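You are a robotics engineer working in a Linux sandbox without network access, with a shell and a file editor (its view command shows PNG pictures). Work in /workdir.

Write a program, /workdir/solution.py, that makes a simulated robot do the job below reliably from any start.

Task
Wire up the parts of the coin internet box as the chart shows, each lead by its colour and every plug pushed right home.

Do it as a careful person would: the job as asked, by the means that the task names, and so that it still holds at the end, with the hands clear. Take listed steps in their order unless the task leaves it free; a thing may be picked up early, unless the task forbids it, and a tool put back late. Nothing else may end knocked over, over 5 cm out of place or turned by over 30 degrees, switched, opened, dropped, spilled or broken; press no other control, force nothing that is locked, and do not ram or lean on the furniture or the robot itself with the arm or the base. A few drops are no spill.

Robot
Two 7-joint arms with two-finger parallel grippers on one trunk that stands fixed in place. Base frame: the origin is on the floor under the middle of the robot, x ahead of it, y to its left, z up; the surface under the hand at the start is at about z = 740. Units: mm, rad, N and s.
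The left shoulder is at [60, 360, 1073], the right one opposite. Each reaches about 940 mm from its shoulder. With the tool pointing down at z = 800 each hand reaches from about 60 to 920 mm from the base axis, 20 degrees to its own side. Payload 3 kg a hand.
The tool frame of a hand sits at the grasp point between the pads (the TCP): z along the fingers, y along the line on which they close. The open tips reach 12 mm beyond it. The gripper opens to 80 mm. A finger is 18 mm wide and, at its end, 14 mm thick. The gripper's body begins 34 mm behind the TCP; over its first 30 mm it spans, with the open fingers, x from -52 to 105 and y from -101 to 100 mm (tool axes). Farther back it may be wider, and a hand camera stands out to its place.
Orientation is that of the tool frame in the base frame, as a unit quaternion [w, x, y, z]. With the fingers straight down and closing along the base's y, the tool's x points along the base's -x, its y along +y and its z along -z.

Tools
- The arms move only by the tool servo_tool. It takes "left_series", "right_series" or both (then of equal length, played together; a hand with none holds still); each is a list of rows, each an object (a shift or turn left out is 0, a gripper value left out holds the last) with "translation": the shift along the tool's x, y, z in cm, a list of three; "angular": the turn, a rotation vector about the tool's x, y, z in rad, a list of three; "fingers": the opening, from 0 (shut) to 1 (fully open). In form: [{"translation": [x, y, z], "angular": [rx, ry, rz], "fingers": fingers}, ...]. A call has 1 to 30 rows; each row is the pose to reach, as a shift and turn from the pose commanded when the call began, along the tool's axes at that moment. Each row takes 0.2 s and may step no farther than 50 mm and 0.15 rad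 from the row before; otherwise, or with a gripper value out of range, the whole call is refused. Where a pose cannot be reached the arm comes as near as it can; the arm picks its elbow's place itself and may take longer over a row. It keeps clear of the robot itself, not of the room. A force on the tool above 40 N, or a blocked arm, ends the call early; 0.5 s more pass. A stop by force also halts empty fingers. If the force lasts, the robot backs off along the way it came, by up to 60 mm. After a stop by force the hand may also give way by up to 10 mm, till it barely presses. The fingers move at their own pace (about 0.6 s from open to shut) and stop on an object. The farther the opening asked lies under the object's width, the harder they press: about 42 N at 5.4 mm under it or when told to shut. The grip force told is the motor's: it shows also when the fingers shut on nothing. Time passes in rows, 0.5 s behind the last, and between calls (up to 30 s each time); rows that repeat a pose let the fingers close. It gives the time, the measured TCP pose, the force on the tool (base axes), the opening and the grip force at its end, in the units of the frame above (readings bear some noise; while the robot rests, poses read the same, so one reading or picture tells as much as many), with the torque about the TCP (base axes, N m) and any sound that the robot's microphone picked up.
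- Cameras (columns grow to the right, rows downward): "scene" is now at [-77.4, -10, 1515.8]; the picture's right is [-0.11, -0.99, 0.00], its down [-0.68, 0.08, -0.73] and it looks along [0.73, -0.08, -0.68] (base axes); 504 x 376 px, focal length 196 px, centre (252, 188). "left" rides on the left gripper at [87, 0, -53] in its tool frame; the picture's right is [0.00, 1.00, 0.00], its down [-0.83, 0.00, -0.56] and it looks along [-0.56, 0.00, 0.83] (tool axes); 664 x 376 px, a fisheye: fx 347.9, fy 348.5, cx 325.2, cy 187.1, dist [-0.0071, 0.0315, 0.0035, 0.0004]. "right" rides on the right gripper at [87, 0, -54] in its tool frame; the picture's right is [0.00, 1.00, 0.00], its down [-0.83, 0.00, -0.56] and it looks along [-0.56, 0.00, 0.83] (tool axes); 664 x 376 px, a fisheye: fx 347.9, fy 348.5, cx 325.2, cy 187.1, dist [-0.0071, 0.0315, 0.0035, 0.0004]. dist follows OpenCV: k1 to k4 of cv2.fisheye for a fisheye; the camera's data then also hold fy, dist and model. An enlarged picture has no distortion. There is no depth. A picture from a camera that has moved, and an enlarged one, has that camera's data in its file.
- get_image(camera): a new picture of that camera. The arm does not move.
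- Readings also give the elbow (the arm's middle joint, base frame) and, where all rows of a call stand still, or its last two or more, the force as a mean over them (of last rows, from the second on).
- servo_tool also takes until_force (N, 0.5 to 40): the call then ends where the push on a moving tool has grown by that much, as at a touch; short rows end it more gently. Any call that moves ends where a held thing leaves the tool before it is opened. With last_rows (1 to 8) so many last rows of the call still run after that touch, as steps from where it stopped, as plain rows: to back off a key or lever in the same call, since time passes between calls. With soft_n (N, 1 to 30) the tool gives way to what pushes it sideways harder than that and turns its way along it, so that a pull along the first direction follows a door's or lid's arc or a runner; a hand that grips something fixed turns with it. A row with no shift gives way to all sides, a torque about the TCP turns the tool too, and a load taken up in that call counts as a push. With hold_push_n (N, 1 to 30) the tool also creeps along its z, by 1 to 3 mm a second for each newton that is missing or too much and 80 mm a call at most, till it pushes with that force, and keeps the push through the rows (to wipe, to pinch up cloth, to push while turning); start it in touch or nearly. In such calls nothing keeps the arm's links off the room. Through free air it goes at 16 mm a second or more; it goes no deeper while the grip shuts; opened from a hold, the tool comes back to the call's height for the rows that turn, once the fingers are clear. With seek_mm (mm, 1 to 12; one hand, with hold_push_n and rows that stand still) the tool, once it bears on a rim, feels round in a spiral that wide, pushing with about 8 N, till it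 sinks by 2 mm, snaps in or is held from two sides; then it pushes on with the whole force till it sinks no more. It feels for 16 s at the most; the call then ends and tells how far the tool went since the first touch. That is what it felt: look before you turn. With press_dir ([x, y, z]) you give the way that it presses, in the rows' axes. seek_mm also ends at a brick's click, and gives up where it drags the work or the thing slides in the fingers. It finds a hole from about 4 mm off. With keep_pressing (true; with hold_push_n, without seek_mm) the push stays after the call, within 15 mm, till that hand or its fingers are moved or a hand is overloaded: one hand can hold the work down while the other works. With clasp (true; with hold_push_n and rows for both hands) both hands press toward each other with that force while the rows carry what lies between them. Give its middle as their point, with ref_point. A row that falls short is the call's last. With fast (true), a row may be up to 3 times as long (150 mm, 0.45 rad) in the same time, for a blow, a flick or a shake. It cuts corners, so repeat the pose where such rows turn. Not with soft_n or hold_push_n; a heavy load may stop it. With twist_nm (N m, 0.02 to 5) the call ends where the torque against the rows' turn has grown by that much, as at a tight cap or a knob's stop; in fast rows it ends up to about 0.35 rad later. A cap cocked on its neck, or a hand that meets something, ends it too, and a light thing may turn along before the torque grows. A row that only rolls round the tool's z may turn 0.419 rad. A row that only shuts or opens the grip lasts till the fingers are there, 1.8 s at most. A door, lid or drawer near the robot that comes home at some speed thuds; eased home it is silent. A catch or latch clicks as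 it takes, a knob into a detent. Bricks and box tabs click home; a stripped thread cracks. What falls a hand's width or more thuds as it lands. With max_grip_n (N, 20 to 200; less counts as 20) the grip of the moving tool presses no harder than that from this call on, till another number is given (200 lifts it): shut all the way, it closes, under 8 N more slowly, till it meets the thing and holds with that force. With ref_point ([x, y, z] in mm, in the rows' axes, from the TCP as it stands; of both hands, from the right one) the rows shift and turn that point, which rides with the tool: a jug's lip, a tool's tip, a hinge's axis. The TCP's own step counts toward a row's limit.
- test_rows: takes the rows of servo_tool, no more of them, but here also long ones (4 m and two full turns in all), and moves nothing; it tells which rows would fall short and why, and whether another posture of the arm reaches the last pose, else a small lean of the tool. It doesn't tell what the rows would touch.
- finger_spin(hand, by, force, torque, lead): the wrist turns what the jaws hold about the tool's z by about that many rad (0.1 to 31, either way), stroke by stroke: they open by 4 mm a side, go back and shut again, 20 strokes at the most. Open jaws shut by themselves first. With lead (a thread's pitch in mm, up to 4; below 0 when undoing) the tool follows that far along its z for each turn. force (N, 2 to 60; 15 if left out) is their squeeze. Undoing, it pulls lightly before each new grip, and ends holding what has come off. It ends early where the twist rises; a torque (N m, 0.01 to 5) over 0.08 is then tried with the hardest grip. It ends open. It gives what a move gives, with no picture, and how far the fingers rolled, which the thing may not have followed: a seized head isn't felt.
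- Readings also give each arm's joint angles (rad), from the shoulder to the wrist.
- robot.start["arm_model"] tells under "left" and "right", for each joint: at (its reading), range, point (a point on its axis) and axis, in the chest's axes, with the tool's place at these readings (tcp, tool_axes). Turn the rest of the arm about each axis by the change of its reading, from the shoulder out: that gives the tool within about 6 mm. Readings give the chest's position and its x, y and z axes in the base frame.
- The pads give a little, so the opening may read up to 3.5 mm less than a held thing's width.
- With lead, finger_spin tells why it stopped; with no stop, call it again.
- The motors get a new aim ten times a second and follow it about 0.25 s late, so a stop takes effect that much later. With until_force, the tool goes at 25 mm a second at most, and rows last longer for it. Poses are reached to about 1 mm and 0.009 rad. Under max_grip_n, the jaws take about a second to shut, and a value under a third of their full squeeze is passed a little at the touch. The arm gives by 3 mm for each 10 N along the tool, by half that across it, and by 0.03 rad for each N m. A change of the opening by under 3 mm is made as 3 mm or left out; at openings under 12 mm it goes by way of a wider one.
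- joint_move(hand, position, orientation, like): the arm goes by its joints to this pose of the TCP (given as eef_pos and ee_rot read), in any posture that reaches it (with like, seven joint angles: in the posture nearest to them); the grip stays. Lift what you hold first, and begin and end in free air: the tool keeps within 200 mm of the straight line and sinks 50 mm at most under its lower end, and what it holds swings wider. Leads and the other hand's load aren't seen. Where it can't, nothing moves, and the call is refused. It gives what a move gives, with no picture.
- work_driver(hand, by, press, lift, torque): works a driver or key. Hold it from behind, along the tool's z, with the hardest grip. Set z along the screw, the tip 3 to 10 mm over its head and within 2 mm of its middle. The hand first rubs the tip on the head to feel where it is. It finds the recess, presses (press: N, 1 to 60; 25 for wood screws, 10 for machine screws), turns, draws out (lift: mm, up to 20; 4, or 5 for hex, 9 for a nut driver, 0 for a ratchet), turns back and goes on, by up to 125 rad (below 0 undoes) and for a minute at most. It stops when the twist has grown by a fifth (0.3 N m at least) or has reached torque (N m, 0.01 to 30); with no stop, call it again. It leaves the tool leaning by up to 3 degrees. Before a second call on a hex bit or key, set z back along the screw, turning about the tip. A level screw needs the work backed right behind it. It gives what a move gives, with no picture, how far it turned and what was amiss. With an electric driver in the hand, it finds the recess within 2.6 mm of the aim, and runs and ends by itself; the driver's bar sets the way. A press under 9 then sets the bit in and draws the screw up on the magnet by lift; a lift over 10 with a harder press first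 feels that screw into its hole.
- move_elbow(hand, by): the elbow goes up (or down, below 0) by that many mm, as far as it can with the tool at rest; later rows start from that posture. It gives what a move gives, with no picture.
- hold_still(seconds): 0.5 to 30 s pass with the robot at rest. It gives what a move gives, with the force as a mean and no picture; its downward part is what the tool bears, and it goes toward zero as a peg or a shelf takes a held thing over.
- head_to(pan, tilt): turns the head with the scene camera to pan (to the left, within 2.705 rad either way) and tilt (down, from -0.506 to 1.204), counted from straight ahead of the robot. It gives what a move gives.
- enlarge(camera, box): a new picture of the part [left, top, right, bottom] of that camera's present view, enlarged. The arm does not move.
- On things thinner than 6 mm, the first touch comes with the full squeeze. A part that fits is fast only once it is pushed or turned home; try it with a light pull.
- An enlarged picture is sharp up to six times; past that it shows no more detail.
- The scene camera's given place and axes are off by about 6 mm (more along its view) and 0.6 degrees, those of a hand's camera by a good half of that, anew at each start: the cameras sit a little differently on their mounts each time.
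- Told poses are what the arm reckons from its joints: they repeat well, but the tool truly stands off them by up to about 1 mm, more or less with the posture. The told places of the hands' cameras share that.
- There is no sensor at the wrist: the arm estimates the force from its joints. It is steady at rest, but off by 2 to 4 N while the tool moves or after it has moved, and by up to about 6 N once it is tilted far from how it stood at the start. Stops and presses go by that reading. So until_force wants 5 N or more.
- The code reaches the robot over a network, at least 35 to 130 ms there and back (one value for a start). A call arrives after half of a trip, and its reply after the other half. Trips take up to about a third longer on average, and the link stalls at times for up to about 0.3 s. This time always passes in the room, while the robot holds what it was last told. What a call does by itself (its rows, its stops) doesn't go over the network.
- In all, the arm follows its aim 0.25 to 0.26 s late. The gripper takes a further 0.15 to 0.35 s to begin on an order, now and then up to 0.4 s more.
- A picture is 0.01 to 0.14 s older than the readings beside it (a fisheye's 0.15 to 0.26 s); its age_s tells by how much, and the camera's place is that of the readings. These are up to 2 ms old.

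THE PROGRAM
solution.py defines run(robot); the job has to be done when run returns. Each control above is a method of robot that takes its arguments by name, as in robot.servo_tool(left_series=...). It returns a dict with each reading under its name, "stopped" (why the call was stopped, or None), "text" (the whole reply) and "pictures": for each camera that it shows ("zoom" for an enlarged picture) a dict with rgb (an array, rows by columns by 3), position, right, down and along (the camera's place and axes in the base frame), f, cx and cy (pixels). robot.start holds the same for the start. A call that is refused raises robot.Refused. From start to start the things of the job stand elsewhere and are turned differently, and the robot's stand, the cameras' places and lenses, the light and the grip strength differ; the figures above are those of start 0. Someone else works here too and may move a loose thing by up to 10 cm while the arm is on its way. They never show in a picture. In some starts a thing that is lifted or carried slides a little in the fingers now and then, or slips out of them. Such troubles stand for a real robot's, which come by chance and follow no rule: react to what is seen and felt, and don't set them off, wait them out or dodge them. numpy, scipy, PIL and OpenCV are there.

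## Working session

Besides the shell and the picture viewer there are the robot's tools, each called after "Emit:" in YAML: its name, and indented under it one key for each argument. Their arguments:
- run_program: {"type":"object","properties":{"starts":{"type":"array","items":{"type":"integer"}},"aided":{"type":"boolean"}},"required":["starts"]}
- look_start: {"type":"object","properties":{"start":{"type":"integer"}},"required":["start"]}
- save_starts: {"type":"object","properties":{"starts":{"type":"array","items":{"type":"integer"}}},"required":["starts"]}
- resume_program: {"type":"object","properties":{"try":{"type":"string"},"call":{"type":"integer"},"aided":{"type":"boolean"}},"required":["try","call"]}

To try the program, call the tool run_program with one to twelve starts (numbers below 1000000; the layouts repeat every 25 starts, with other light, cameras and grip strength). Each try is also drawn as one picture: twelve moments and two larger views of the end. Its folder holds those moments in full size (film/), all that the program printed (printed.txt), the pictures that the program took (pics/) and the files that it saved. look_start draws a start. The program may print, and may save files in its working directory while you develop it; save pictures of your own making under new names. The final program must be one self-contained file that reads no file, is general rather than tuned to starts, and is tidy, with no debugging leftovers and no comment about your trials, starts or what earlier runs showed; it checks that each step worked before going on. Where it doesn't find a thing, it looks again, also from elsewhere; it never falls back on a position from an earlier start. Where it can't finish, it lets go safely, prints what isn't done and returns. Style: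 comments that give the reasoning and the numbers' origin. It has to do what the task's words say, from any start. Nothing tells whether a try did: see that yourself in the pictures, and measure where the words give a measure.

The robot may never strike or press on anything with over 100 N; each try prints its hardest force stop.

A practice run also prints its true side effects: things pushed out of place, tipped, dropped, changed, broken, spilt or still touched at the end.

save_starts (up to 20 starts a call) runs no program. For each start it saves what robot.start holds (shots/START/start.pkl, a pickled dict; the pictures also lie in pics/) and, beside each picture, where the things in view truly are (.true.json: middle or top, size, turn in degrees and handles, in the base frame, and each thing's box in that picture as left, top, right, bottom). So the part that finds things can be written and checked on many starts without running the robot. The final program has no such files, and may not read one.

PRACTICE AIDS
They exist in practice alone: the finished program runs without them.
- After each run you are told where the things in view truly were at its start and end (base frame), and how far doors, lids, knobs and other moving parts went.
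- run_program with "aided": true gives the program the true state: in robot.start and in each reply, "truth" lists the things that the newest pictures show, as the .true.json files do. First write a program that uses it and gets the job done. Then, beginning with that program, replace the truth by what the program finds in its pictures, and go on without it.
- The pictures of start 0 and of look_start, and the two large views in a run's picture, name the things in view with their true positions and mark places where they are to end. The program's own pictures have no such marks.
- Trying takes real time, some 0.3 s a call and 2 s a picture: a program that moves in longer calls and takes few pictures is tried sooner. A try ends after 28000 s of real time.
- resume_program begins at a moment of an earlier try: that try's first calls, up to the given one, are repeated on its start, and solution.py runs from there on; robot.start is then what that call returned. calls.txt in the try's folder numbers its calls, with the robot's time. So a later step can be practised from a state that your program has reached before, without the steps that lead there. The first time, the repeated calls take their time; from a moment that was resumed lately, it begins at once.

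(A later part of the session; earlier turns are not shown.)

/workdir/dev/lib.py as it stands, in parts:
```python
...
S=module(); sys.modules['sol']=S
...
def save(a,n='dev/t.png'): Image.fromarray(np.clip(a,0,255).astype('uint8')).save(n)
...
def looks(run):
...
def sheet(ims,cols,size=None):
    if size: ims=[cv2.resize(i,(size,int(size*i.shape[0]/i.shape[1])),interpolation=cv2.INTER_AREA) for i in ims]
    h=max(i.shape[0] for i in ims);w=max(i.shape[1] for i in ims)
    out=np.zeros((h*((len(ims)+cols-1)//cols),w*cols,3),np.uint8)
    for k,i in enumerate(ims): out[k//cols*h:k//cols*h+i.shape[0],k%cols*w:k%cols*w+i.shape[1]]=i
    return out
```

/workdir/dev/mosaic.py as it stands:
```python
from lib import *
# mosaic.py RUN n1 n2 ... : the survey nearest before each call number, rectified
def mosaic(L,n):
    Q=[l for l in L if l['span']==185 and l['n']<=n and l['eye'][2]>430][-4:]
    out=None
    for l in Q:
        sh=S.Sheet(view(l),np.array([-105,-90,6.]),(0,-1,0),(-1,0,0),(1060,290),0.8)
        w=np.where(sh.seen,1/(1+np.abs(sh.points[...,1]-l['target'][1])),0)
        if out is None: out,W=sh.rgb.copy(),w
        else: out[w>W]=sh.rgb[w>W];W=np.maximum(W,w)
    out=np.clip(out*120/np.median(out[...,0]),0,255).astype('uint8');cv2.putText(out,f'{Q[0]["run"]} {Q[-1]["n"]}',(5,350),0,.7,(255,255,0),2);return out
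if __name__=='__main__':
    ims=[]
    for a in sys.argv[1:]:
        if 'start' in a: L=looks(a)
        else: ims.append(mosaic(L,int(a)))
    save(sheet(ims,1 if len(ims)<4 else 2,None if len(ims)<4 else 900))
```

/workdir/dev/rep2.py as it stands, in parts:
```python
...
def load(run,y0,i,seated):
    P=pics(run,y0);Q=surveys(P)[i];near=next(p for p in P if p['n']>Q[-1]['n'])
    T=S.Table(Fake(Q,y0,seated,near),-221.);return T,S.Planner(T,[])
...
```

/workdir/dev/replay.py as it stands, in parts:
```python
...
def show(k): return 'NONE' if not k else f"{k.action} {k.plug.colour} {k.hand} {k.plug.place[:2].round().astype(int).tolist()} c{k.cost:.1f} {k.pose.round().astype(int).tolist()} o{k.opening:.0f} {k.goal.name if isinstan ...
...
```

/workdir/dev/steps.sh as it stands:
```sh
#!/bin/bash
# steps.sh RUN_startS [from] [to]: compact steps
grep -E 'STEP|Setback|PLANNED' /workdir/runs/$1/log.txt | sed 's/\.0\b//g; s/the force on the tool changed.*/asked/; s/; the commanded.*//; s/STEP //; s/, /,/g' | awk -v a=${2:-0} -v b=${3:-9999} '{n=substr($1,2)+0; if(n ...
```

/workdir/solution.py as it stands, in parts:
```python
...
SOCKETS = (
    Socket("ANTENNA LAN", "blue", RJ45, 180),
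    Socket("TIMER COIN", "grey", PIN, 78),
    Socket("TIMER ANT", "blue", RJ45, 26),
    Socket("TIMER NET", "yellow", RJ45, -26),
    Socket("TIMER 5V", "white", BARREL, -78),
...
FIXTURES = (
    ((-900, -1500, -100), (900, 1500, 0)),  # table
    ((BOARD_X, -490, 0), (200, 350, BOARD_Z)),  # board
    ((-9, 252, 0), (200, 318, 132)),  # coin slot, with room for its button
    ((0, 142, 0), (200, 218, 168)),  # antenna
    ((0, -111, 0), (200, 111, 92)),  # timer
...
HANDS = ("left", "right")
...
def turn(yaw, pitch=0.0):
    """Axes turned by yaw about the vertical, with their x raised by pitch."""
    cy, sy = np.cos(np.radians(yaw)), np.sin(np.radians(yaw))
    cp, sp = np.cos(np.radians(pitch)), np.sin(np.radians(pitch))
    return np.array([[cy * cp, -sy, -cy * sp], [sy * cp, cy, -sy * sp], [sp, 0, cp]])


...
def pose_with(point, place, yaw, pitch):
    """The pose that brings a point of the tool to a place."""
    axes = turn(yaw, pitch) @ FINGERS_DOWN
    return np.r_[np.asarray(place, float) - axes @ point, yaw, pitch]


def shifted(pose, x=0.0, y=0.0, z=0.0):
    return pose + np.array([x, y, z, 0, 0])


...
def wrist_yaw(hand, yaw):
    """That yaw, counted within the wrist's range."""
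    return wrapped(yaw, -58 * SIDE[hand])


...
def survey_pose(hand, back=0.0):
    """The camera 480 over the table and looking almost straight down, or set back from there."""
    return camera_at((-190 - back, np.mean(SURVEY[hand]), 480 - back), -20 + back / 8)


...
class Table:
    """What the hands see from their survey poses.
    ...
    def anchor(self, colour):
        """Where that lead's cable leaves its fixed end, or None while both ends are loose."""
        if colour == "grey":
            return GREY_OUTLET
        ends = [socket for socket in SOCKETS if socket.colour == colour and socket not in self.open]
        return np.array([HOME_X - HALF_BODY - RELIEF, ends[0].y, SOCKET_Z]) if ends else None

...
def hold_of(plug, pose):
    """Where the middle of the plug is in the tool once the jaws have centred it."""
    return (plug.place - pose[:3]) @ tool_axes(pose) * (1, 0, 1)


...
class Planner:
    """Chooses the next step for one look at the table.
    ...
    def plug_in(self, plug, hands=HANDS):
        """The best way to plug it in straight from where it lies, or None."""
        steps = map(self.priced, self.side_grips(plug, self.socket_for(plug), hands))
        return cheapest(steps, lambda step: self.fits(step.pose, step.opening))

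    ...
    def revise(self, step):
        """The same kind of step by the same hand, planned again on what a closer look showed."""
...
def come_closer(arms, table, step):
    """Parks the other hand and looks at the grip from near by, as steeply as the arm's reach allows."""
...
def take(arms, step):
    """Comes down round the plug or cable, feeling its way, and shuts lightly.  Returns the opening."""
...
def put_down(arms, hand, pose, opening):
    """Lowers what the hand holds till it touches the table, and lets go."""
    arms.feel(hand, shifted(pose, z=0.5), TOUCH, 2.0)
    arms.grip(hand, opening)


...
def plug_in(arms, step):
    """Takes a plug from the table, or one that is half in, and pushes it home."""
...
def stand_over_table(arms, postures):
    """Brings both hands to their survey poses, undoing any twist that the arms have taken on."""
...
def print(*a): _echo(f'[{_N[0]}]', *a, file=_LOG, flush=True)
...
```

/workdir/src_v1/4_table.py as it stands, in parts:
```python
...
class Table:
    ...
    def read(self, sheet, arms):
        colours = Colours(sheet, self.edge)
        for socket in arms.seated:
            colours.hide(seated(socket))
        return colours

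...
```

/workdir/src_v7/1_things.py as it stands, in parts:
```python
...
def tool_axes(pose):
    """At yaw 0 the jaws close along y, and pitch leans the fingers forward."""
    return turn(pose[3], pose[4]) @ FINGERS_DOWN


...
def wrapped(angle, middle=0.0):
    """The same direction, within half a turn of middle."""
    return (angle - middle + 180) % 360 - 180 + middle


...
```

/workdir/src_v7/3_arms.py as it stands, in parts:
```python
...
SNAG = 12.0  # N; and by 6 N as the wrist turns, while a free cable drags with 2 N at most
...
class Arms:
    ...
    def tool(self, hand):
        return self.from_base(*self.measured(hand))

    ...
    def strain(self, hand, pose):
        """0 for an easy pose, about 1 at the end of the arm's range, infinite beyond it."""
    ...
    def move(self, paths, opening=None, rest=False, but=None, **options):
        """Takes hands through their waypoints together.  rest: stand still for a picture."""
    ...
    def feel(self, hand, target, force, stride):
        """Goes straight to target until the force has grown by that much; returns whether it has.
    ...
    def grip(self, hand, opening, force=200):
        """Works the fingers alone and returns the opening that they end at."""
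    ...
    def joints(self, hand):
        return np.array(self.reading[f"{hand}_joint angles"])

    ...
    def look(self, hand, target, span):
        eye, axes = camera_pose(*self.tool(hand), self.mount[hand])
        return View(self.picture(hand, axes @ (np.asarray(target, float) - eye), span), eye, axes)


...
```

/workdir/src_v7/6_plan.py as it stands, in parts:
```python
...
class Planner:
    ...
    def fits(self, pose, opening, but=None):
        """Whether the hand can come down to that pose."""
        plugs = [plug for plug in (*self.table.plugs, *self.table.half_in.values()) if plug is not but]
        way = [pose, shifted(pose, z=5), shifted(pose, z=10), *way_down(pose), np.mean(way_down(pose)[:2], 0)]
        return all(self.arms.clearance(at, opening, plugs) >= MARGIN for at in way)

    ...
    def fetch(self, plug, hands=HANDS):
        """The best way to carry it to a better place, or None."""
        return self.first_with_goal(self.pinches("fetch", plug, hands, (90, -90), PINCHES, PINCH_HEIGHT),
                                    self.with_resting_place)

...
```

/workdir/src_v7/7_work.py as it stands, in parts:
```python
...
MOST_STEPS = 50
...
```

```bash
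cd /workdir; cat > dev/mosl.py <<'E'
# like mosaic.py, but only the left half, larger
from mosaic import *
ims=[]
for a in sys.argv[1:]:
    if 'start' in a: L=looks(a)
    else:
        m=mosaic(L,int(a));m[325:]=m[324];cv2.putText(m,f'{L[0]["run"][-3:]} {a}',(5,350),0,.9,(255,255,0),2);ims.append(m[:,:760])
save(sheet(ims,3,600))
E
python3 dev/mosl.py 018_start146 260 324 342 387 430 480 540 640 900 017_start122 200 290 384 418 600 900 019_start174 250 300 350 2>&1 | tail -3;  bash dev/steps.sh 023_start249 | grep -E 'blue|Setback' | cut -c1-110
```

```text
[29] haul blue left [-219,21] 0 pose [-219,21,13,-134,0] o 24 c 0.5 [-144,-14,16,-90,0]
[213] plug in blue left [-134,288] 84 pose [-136,279,18,72,31] o 37 c 1.1 ANTENNA LAN
[219] Setback: the grip on the blue plug reads 12 mm
[275] plug in blue left [-140,-45] -85 pose [-141,-41,17,-85,25] o 31 c 0 TIMER ANT
[281] Setback: the grip on the blue plug reads 12.2 mm
[292] roll blue left [-140,-45] -85 pose [-142,-45,25,5,33] o 64 c 1.5 [-137,-6,19,22,-37]
[313] plug in blue left [-119,307] 69 pose [-123,298,18,69,31] o 31 c 0.7 ANTENNA LAN
[338] plug in blue left [-142,-68] -77 pose [-142,-64,17,-77,25] o 31 c 0 TIMER ANT
```

View /workdir/dev/t.png

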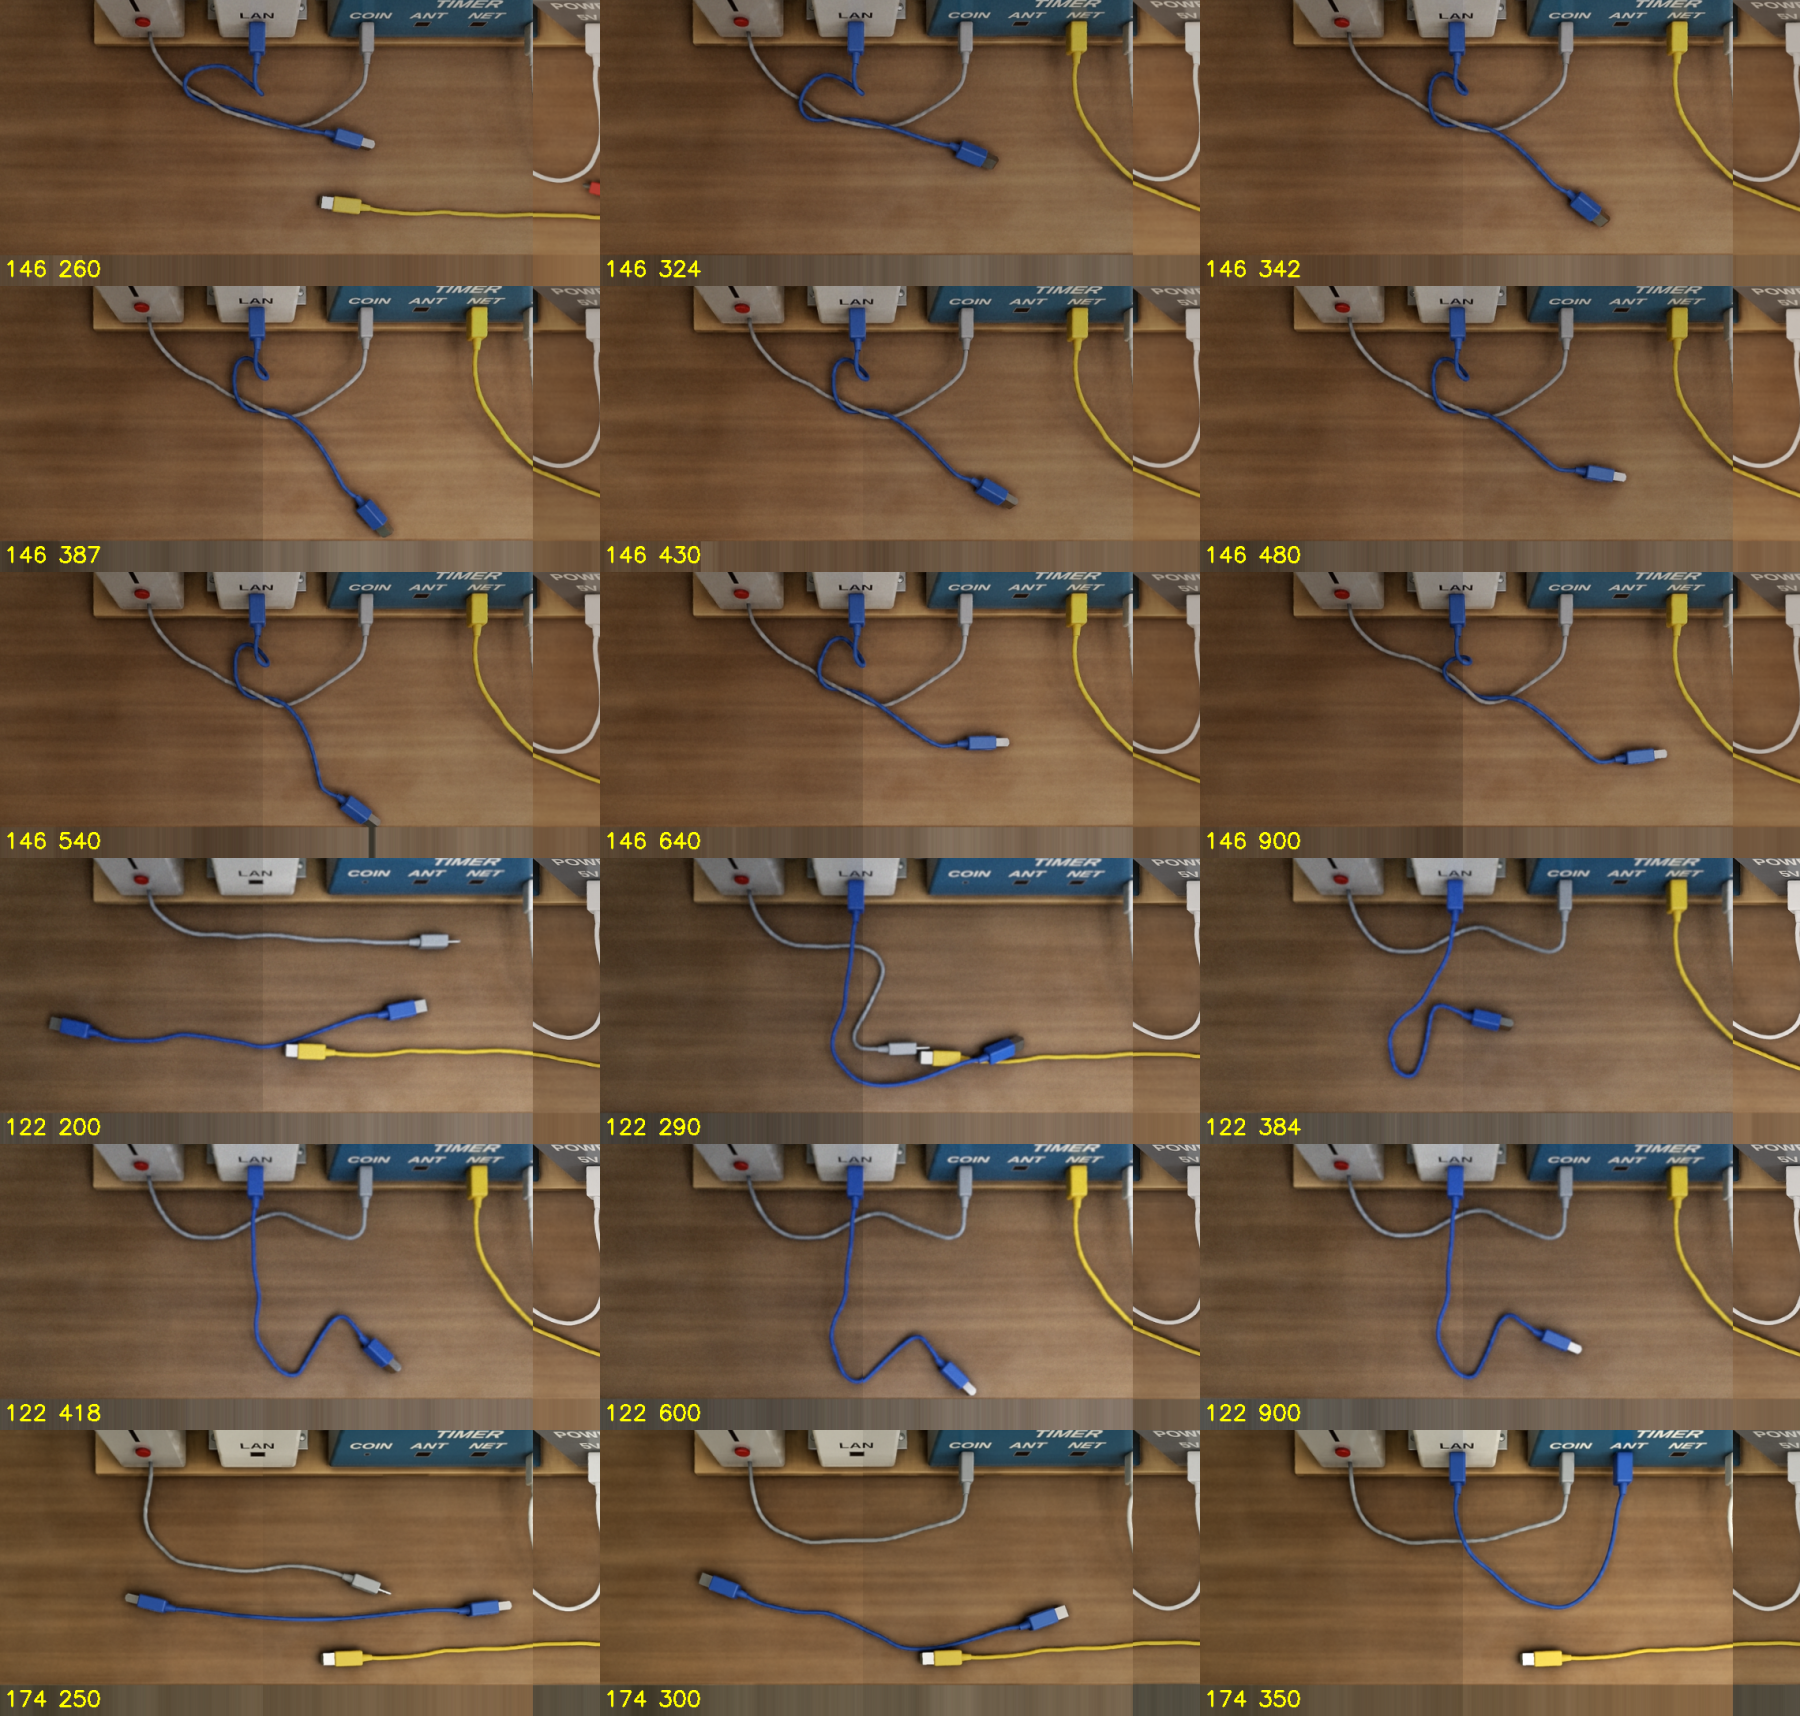

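```bash
cd /workdir; cat > dev/resume.py <<'E'
# resume.py RUN N [probe.py]: dev build that skips calibration, with the state of that run's look N
import sys,pickle,subprocess,numpy as np
run,n=sys.argv[1],int(sys.argv[2]);L=pickle.load(open(f'runs/{run}/log.pkl','rb'));l=[l for l in L if l['n']<=n][-1]
m={h:[k for k in L if k['hand']==h][-1]['mount'].tolist() for h in('left','right')}
subprocess.run(['./build.sh','dev'])
open('solution.py','a').write(f'''
def calibrate(arms):
    arms.origin,arms.yaw,arms.fixtures=np.array({l['origin'].tolist()}),{float(l['yaw'])},FIXTURES
    arms.mount={{h:np.array(v) for h,v in {m}.items()}}
    arms.seated={{k for k in SOCKETS if k.name in {l['seated']}}};arms.tried=set(arms.seated);arms.latches=Counter(arms.seated)
'''+(open(sys.argv[3]).read() if len(sys.argv)>3 else ''))
E
sed -n '/^def calibrate/,$p' src/3_arms.py | tail -32; grep -n '^\[36[0-9]\]' runs/023_start237/log.txt | cut -c1-120; sed -n '360,367p' runs/023_start237/calls.txt
cat > dev/p_stretch.py <<'E'
def wire_up(arms):
    arms.move({hand: [survey_pose(hand)] for hand in HANDS}, rest=True)
    postures = {hand: arms.joints(hand) for hand in HANDS}
    for force in (6, 9):
        table = Table(arms, -220.); planner = Planner(table, [])
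        plug = [p for p in table.plugs if p.colour == 'blue'][0]
        step = planner.plug_in(plug, ['left']); come_closer(arms, table, step); step = planner.revise(step); hand = step.hand
        take(arms, step); print('width', arms.grip(hand, 0))
        pose = arms.pose(hand); anchor = table.anchor('blue'); hold = hold_of(plug, pose)
        way = turn(113)[:, 0]; yaw = wrist_yaw(hand, 113)
        at = lambda d, z: pose_with(hold, np.r_[(anchor + d * way)[:2], z], yaw, pose[4])
        arms.move({hand: [shifted(pose, z=15), shifted(pose, z=30), at(250, 40), at(280, 40)]}, until_force=SNAG)
        arms.feel(hand, at(335, 40), force, 2.0); print('taut at', np.linalg.norm((arms.tool(hand)[0] + arms.tool(hand)[1] @ hold - anchor)[:2]))
        arms.robot.hold_still(seconds=3)
        arms.move({hand: [at(295, 40), at(295, 16)]})
        put_down(arms, hand, at(295, plug.place[2]), step.opening)
        stand_over_table(arms, postures)
    _wire(arms)
E
sed -i '1i _wire = wire_up; MOST_STEPS = 6' dev/p_stretch.py; python3 dev/resume.py 023_start237 366 dev/p_stretch.py
```

```text
def calibrate(arms):
    """Finds the board and calibrates the cameras on its nine sockets."""
    fingers, shots = sight_fingers(arms), []
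    if fingers:
        adjust(arms, fingers)
    locate_timer(arms)
    rough = arms.origin, arms.yaw, arms.mount
    # Near and far views together fix the cameras' tilt; the last two rounds are spares.
    rounds = ((50, -290, 380, 10), (130, -385, 240, 15), (90, -210, 260, 10), (120, -330, 330, 5), (60, -260, 300, 15))
    for number, (left, right, distance, pitch) in enumerate(rounds):
        targets = {"left": (0, left, SOCKET_Z), "right": (0, right, SOCKET_Z)}
        arms.move({hand: [camera_facing(targets[hand], distance, pitch)] for hand in HANDS}, rest=True)
        shots += [(hand, arms.measured(hand), arms.look(hand, targets[hand], 115).picture) for hand in HANDS]
        if number < 2:
            continue
        # The labels start 12 mm over a socket's middle.  Should one be taken for a
        # socket, the many true sightings outvote it, and the next search is narrower.
        for within in ((16, 10), (7, 7), (4, 4)):
            sightings = list(sight_sockets(arms, shots, within))
            misses = adjust(arms, sightings + fingers) if sightings else []
        good = [sighting.hand for sighting, miss in zip(sightings, misses) if miss < 1.2]
        if min(map(good.count, HANDS)) >= 6:
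            return
        arms.origin, arms.yaw, arms.mount = rough
    raise Setback("the sockets could not be measured")

291:[360]    . servo r 4 {'until_force': 12.0} [-37.6, -78.1, 88.6] F [1.0, -1.5, 0.5] o 22.0   t 823.9 J [0.2, 0.2, 0.2
292:[361]    . servo r 5 {'until_force': 12.0} [-137.6, -77.7, 213.6] F [-0.1, 0.1, -0.7] o 80.0   t 831.9 J [0.1, 0.3, 
293:[362]    . servo ll 11  [-127.4, 173.9, 400.1] F [2.5, 2.0, -1.0] o 80.0   t 834.7 J [0.5, 2.0, 0.2]
294:[366] TABLE b(-134,-42|172|1.1) y(-196,84|78|1.1)  | b180:0.8 g78:-1.0 w-78:-0.44999999999999996 w-182:-0.7 r-238:-0
295:[367]    . servo l 8  [-230.3, 494.9, 399.8] F [0.8, 1.8, -2.3] o 80.0   t 841.0 J [0.0, 1.7, -0.2]
296:[368]    . servo r 12  [-102.1, -38.4, 231.8] F [1.2, -0.4, -0.2] o 80.0   t 844.1 J [0.4, 1.4, 0.2]
297:[369] STEP roll blue right [-133.0, -42.0] 170 pose [-132.0, -39.0, 25.0, 80.0, -37.0] o 64 c 0.5 [-134.0, -19.0, 20
360 823.9 s servo_tool
361 831.9 s servo_tool
362 834.7 s servo_tool
363 834.8 s enlarge
364 835.0 s enlarge
365 835.2 s enlarge
366 835.4 s enlarge
367 841.0 s servo_tool
1997 solution.py
```

```bash
cd /workdir; sed -i 's/turn(113)/turn(-118)/; s/wrist_yaw(hand, 113)/wrist_yaw(hand, -118)/; s/at(295/at(288/g' dev/p_stretch.py; python3 dev/resume.py 023_start237 366 dev/p_stretch.py; tail -24 solution.py | head -5
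```

```text
1997 solution.py

def calibrate(arms):
    arms.origin,arms.yaw,arms.fixtures=np.array([789.8560361154188, -65.58111955168552, 740.0459495614784]),-0.05293418462935076,FIXTURES
    arms.mount={h:np.array(v) for h,v in {'left': [1.097069066988693, 0.967796228750732, -1.0982686605968817, -0.2854600976356752, 0.16231649116920183, -0.38149380178049525], 'right': [3.7870428462975427, 1.4659218000046035, 5.492302948275841, -0.11951302017846048, -0.12165157672995298, 0.0281552414654894]}.items()}
    arms.seated={k for k in SOCKETS if k.name in ['MODEM 12V', 'MODEM LAN', 'POWER UNIT 12V', 'POWER UNIT 5V', 'TIMER 5V', 'TIMER COIN', 'ANTENNA LAN']};arms.tried=set(arms.seated);arms.latches=Counter(arms.seated)
```

Emit:
resume_program:
  try: "023_start237"
  call: 366

```text
start 237: the program ran to its end; ended at 837 s after 1 calls; force stops 0; side effects: none; picture: runs/024_start237/film.png
truly, at the start (base frame, mm): blue lead middle [663.0, 41.0, 743.0]; blue plug middle [660.0, 208.0, 746.0], turned 1.0 degrees; blue plug middle [666.0, -126.0, 746.0], turned -179.0 degrees; yellow lead middle [605.0, -188.0, 742.0]; yellow plug middle [595.0, 109.0, 746.0], turned 2.0 degrees; yellow plug middle [615.0, -485.0, 746.0], turned -178.0 degrees; white lead middle [700.0, -263.0, 743.0]; white plug middle [699.0, -107.0, 746.0], turned 0.0 degrees; white plug middle [702.0, -418.0, 746.0], turned -180.0 degrees; red lead middle [677.0, -386.0, 743.0]; red plug middle [688.0, -231.0, 746.0], turned -5.0 degrees; red plug middle [666.0, -541.0, 746.0], turned 175.0 degrees; grey lead middle [740.0, 120.0, 746.0]; grey plug middle [739.0, -41.0, 746.0], turned -176.0 degrees
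truly, at the end (base frame, mm): blue lead middle [729.0, -16.0, 776.0]; blue plug middle [777.0, 114.0, 783.0], turned -88.0 degrees; blue plug middle [654.0, -108.0, 748.0], turned 82.0 degrees; yellow lead middle [627.0, -268.0, 749.0]; yellow plug middle [595.0, 20.0, 746.0], turned -11.0 degrees; yellow plug middle [777.0, -480.0, 783.0], turned -91.0 degrees; white lead middle [693.0, -198.0, 769.0]; white plug middle [776.0, -143.0, 783.0], turned -90.0 degrees; white plug middle [775.0, -247.0, 783.0], turned -90.0 degrees; red lead middle [694.0, -368.0, 771.0]; red plug middle [776.0, -303.0, 783.0], turned -90.0 degrees; red plug middle [776.0, -420.0, 783.0], turned -90.0 degrees; grey lead middle [732.0, 125.0, 757.0]; grey plug middle [778.0, 13.0, 783.0], turned -90.0 degrees
CRASH ^^^^^^^^^^^^^^^^^^^^^^^^^^^^^^^^^^^^^^^^^^^^^^^
  File "solution.py", line 702, in picture
    lens = self.robot.start["pictures"][hand]
           ~~~~~~~~~~~~~~~~~~~~~~~~~~~~^^^^^^
KeyError: 'left'
```

```bash
cd /workdir; python3 - <<'E'
s=open('dev/resume.py').read()
s=s.replace("def calibrate(arms):\n","def calibrate(arms):\n    arms.robot.start=dict(arms.robot.start,pictures={{h:arms.robot.get_image(camera=h)['pictures'][h] for h in HANDS}})\n")
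open('dev/resume.py','w').write(s)
E
python3 dev/resume.py 023_start237 366 dev/p_stretch.py
```

```text
1997 solution.py
```

Emit:
resume_program:
  try: "023_start237"
  call: 366

```text
start 237: the program ran to its end; ended at 836 s after 1 calls; force stops 0; side effects: none; picture: runs/025_start237/film.png
truly, at the start (base frame, mm): blue lead middle [663.0, 41.0, 743.0]; blue plug middle [660.0, 208.0, 746.0], turned 1.0 degrees; blue plug middle [666.0, -126.0, 746.0], turned -179.0 degrees; yellow lead middle [605.0, -188.0, 742.0]; yellow plug middle [595.0, 109.0, 746.0], turned 2.0 degrees; yellow plug middle [615.0, -485.0, 746.0], turned -178.0 degrees; white lead middle [700.0, -263.0, 743.0]; white plug middle [699.0, -107.0, 746.0], turned 0.0 degrees; white plug middle [702.0, -418.0, 746.0], turned -180.0 degrees; red lead middle [677.0, -386.0, 743.0]; red plug middle [688.0, -231.0, 746.0], turned -5.0 degrees; red plug middle [666.0, -541.0, 746.0], turned 175.0 degrees; grey lead middle [740.0, 120.0, 746.0]; grey plug middle [739.0, -41.0, 746.0], turned -176.0 degrees
truly, at the end (base frame, mm): blue lead middle [729.0, -16.0, 776.0]; blue plug middle [777.0, 114.0, 783.0], turned -88.0 degrees; blue plug middle [654.0, -108.0, 748.0], turned 82.0 degrees; yellow lead middle [627.0, -268.0, 749.0]; yellow plug middle [595.0, 20.0, 746.0], turned -11.0 degrees; yellow plug middle [777.0, -480.0, 783.0], turned -91.0 degrees; white lead middle [693.0, -198.0, 769.0]; white plug middle [776.0, -143.0, 783.0], turned -90.0 degrees; white plug middle [775.0, -247.0, 783.0], turned -90.0 degrees; red lead middle [694.0, -368.0, 771.0]; red plug middle [776.0, -303.0, 783.0], turned -90.0 degrees; red plug middle [776.0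, -420.0, 783.0], turned -90.0 degrees; grey lead middle [732.0, 125.0, 757.0]; grey plug middle [778.0, 13.0, 783.0], turned -90.0 degrees
CRASH ^^^
  File "solution.py", line 1954, in g
    a = _ARMS[0]; p = (np.array(r[h[0] + '_eef_pos']) - a.origin) @ turn(a.yaw)
                                ~^^^^^^^^^^^^^^^^^^^
KeyError: 'left_eef_pos'
```

```bash
cd /workdir; sed -i "s/arms.robot.get_image(camera=h)/arms.robot._r.get_image(camera=h)/" dev/resume.py; python3 dev/resume.py 023_start237 366 dev/p_stretch.py
```

```text
1997 solution.py
```

Emit:
resume_program:
  try: "023_start237"
  call: 366

```text
start 237: the program ran to its end; ended at 838 s after 7 calls; force stops 0; side effects: none; picture: runs/026_start237/film.png
truly, at the start (base frame, mm): blue lead middle [663.0, 41.0, 743.0]; blue plug middle [660.0, 208.0, 746.0], turned 1.0 degrees; blue plug middle [666.0, -126.0, 746.0], turned -179.0 degrees; yellow lead middle [605.0, -188.0, 742.0]; yellow plug middle [595.0, 109.0, 746.0], turned 2.0 degrees; yellow plug middle [615.0, -485.0, 746.0], turned -178.0 degrees; white lead middle [700.0, -263.0, 743.0]; white plug middle [699.0, -107.0, 746.0], turned 0.0 degrees; white plug middle [702.0, -418.0, 746.0], turned -180.0 degrees; red lead middle [677.0, -386.0, 743.0]; red plug middle [688.0, -231.0, 746.0], turned -5.0 degrees; red plug middle [666.0, -541.0, 746.0], turned 175.0 degrees; grey lead middle [740.0, 120.0, 746.0]; grey plug middle [739.0, -41.0, 746.0], turned -176.0 degrees
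truly, at the end (base frame, mm): blue lead middle [729.0, -16.0, 776.0]; blue plug middle [777.0, 114.0, 783.0], turned -88.0 degrees; blue plug middle [654.0, -108.0, 748.0], turned 82.0 degrees; yellow lead middle [627.0, -268.0, 749.0]; yellow plug middle [595.0, 20.0, 746.0], turned -11.0 degrees; yellow plug middle [777.0, -480.0, 783.0], turned -91.0 degrees; white lead middle [693.0, -198.0, 769.0]; white plug middle [776.0, -143.0, 783.0], turned -90.0 degrees; white plug middle [775.0, -247.0, 783.0], turned -90.0 degrees; red lead middle [694.0, -368.0, 771.0]; red plug middle [776.0, -303.0, 783.0], turned -90.0 degrees; red plug middle [776.0, -420.0, 783.0], turned -90.0 degrees; grey lead middle [732.0, 125.0, 757.0]; grey plug middle [778.0, 13.0, 783.0], turned -90.0 degrees
CRASH ^^^^^^^^^^^^
  File "solution.py", line 1670, in come_closer
    hand, spot = step.hand, np.r_[step.pose[:2], 6.0]
                 ^^^^^^^^^
AttributeError: 'NoneType' object has no attribute 'hand'
```

```bash
cd /workdir; cat > dev/x.py <<'E'
from replay import *
T,P=load('023s237',369);p=[p for p in T.plugs if p.colour=='blue'][0];a=T.arms
for h in S.HANDS:
    print(h,show(P.plug_in(p,[h])),show(P.fetch(p,[h])))
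    for askew in (0,-24,24):
        pose=S.pose_with(S.PAD_EDGE,(*p.place[:2],2.8),S.wrist_yaw(h,p.heading+askew),25);print(pose.round(),a.strain(h,pose),P.fits(pose,28,p))
    for hd in (113,-118): 
        g=S.pose_with(S.PAD_EDGE,(*(T.anchor('blue')+335*S.turn(hd)[:,0])[:2],36),S.wrist_yaw(h,hd),25);print(' goal',g.round(),a.strain(h,g))
E
python3 dev/x.py
```

```text
left NONE fetch blue left [-134, -42] c1.6 [-133, -41, 23, -98, 25] o64 [-128, -12, 23, -153, 25]
[-137.  -41.   17. -188.   25.] inf False
[-136.  -40.   17. -212.   25.] inf True
[-136.  -43.   17. -164.   25.] inf True
 goal [-170.  491.   51.  113.   25.] 0.97268601663095
 goal [-197. -119.   51. -118.   25.] 0.0
right plug in blue right [-134, -42] c6.0 [-130, -43, 17, 148, 25] o43 TIMER ANT fetch blue right [-134, -42] c0.5 [-134, -42, 23, 82, 25] o64 [-120, -12, 23, 27, 25]
[-137.  -41.   17.  172.   25.] 0.0 False
[-136.  -40.   17.  148.   25.] 0.0 True
[-136.  -43.   17.  196.   25.] 0.0 True
 goal [-170.  491.   51.  113.   25.] inf
 goal [-197. -119.   51. -118.   25.] inf
```

```bash
cd /workdir; cat > dev/p_stretch.py <<'E'
_wire = wire_up; MOST_STEPS = 5
def wire_up(arms):
    arms.move({hand: [survey_pose(hand)] for hand in HANDS}, rest=True)
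    postures = {hand: arms.joints(hand) for hand in HANDS}
    for force in (5, 8):
        table = Table(arms, -220.); planner = Planner(table, [])
        plug = [p for p in table.plugs if p.colour == 'blue'][0]
        step = planner.fetch(plug, ['left']); come_closer(arms, table, step); step = planner.revise(step); hand = step.hand
        try:
            print('width', take(arms, step), arms.grip(hand, 0))
            pose = arms.pose(hand); anchor = table.anchor('blue'); hold = (plug.place - pose[:3]) @ tool_axes(pose)
            way = turn(-118)[:, 0]; yaw = pose[3] + wrapped(-118 - plug.heading)
            at = lambda d, z: pose_with(hold, np.r_[(anchor + d * way)[:2], z], yaw, pose[4])
            arms.move({hand: [shifted(pose, z=15), shifted(pose, z=30), at(260, 40), at(285, 40)]}, until_force=SNAG)
            arms.feel(hand, at(335, 40), force, 2.0); print('taut at', np.linalg.norm((arms.tool(hand)[0] + arms.tool(hand)[1] @ hold - anchor)[:2]))
            arms.reading = arms.robot.hold_still(seconds=2)
            arms.look('right', (-130, 30, 30), 186)
            arms.move({hand: [at(288, 40), at(288, 16)]})
            put_down(arms, hand, at(288, plug.place[2]), step.opening)
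        except Setback as e:
            print('Setback', e); arms.grip(hand, 64)
        stand_over_table(arms, postures)
    _wire(arms)
E
python3 dev/resume.py 023_start237 366 dev/p_stretch.py
```

```text
1997 solution.py
```

Emit:
resume_program:
  try: "023_start237"
  call: 366

```text
start 237: the program ran to its end; ended at 1054 s after 103 calls; force stops 0; side effects: none; picture: runs/027_start237/film.png
truly, at the start (base frame, mm): blue lead middle [663.0, 41.0, 743.0]; blue plug middle [660.0, 208.0, 746.0], turned 1.0 degrees; blue plug middle [666.0, -126.0, 746.0], turned -179.0 degrees; yellow lead middle [605.0, -188.0, 742.0]; yellow plug middle [595.0, 109.0, 746.0], turned 2.0 degrees; yellow plug middle [615.0, -485.0, 746.0], turned -178.0 degrees; white lead middle [700.0, -263.0, 743.0]; white plug middle [699.0, -107.0, 746.0], turned 0.0 degrees; white plug middle [702.0, -418.0, 746.0], turned -180.0 degrees; red lead middle [677.0, -386.0, 743.0]; red plug middle [688.0, -231.0, 746.0], turned -5.0 degrees; red plug middle [666.0, -541.0, 746.0], turned 175.0 degrees; grey lead middle [740.0, 120.0, 746.0]; grey plug middle [739.0, -41.0, 746.0], turned -176.0 degrees
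truly, at the end (base frame, mm): blue lead middle [701.0, 16.0, 766.0]; blue plug middle [777.0, 115.0, 783.0], turned -89.0 degrees; blue plug middle [777.0, -39.0, 783.0], turned -90.0 degrees; yellow lead middle [657.0, -290.0, 756.0]; yellow plug middle [777.0, -91.0, 783.0], turned -90.0 degrees; yellow plug middle [777.0, -480.0, 783.0], turned -91.0 degrees; white lead middle [693.0, -198.0, 769.0]; white plug middle [776.0, -143.0, 783.0], turned -90.0 degrees; white plug middle [775.0, -247.0, 783.0], turned -90.0 degrees; red lead middle [694.0, -368.0, 771.0]; red plug middle [776.0, -303.0, 783.0], turned -90.0 degrees; red plug middle [776.0, -420.0, 783.0], turned -90.0 degrees; grey lead middle [732.0, 125.0, 757.0]; grey plug middle [778.0, 13.0, 783.0], turned -90.0 degrees
```

```bash
cd /workdir; grep -E 'TABLE|STEP|Setback|width|taut|hold_|until_force.: [58]' runs/027_start237/log.txt | sed 's/ | .*//' | cut -c1-150; python3 dev/mosl.py 027_start237 8 32 56
```

```text
[5] TABLE b(-134,-42|173|1.1) y(-196,84|78|1.1) 
[8] STEP fetch blue left [-133.0, -43.0] 171 pose [-133.0, -43.0, 23.0, -99.0, 25.0] o 64 c 1.6 [-128.0, -12.0, 23.0, -154.0, 25.0]
[13] width 49.9 39.7
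[15]    . servo l 25 {'until_force': 5} [-188.2, -101.5, 57.3] F [1.2, 5.2, 1.7] o 39.7  row 20 (left hand): F asked t 864.7 J [0.9, 0.4, -0.2]
[15] taut at 318.93038632500816
[16]    . hold_ l 0 {'seconds': 2} [-188.2, -101.5, 57.3] F [1.3, 5.2, 1.8] o 39.7   t 867.3 J [0.9, 0.4, -0.2]
[27] TABLE b(-163,-81|-146|1.1) y(-196,84|78|1.1) 
[30] STEP fetch blue left [-160.0, -81.0] -150 pose [-160.0, -80.0, 23.0, -60.0, 25.0] o 64 c -0.9 [-144.0, -48.0, 23.0, -5.0, 25.0]
[35] width 50.2 49.9
[37]    . servo l 25 {'until_force': 8} [-186.6, -98.2, 55.9] F [2.8, 5.2, 0.0] o 49.9  row 19 (left hand): F asked t 909.2 J [1.0, 0.4, -0.2]
[37] taut at 315.1586547950314
[38]    . hold_ l 0 {'seconds': 2} [-186.7, -98.2, 55.8] F [2.8, 5.2, 0.1] o 49.9   t 911.9 J [1.0, 0.4, -0.2]
[50] TABLE b(-178,-77|-134|1.1) y(-195,83|79|1.1) 
[53] STEP plug in blue left [-177.0, -77.0] -133 pose [-174.0, -74.0, 17.0, -133.0, 25.0] o 31 c 0.2 TIMER ANT
[75] TABLE y(-196,82|79|1.1) 
[78] STEP plug in yellow right [-195.0, 83.0] 79 pose [-196.0, 79.0, 17.0, 79.0, 25.0] o 31 c 0.0 TIMER NET
[101] TABLE  
```

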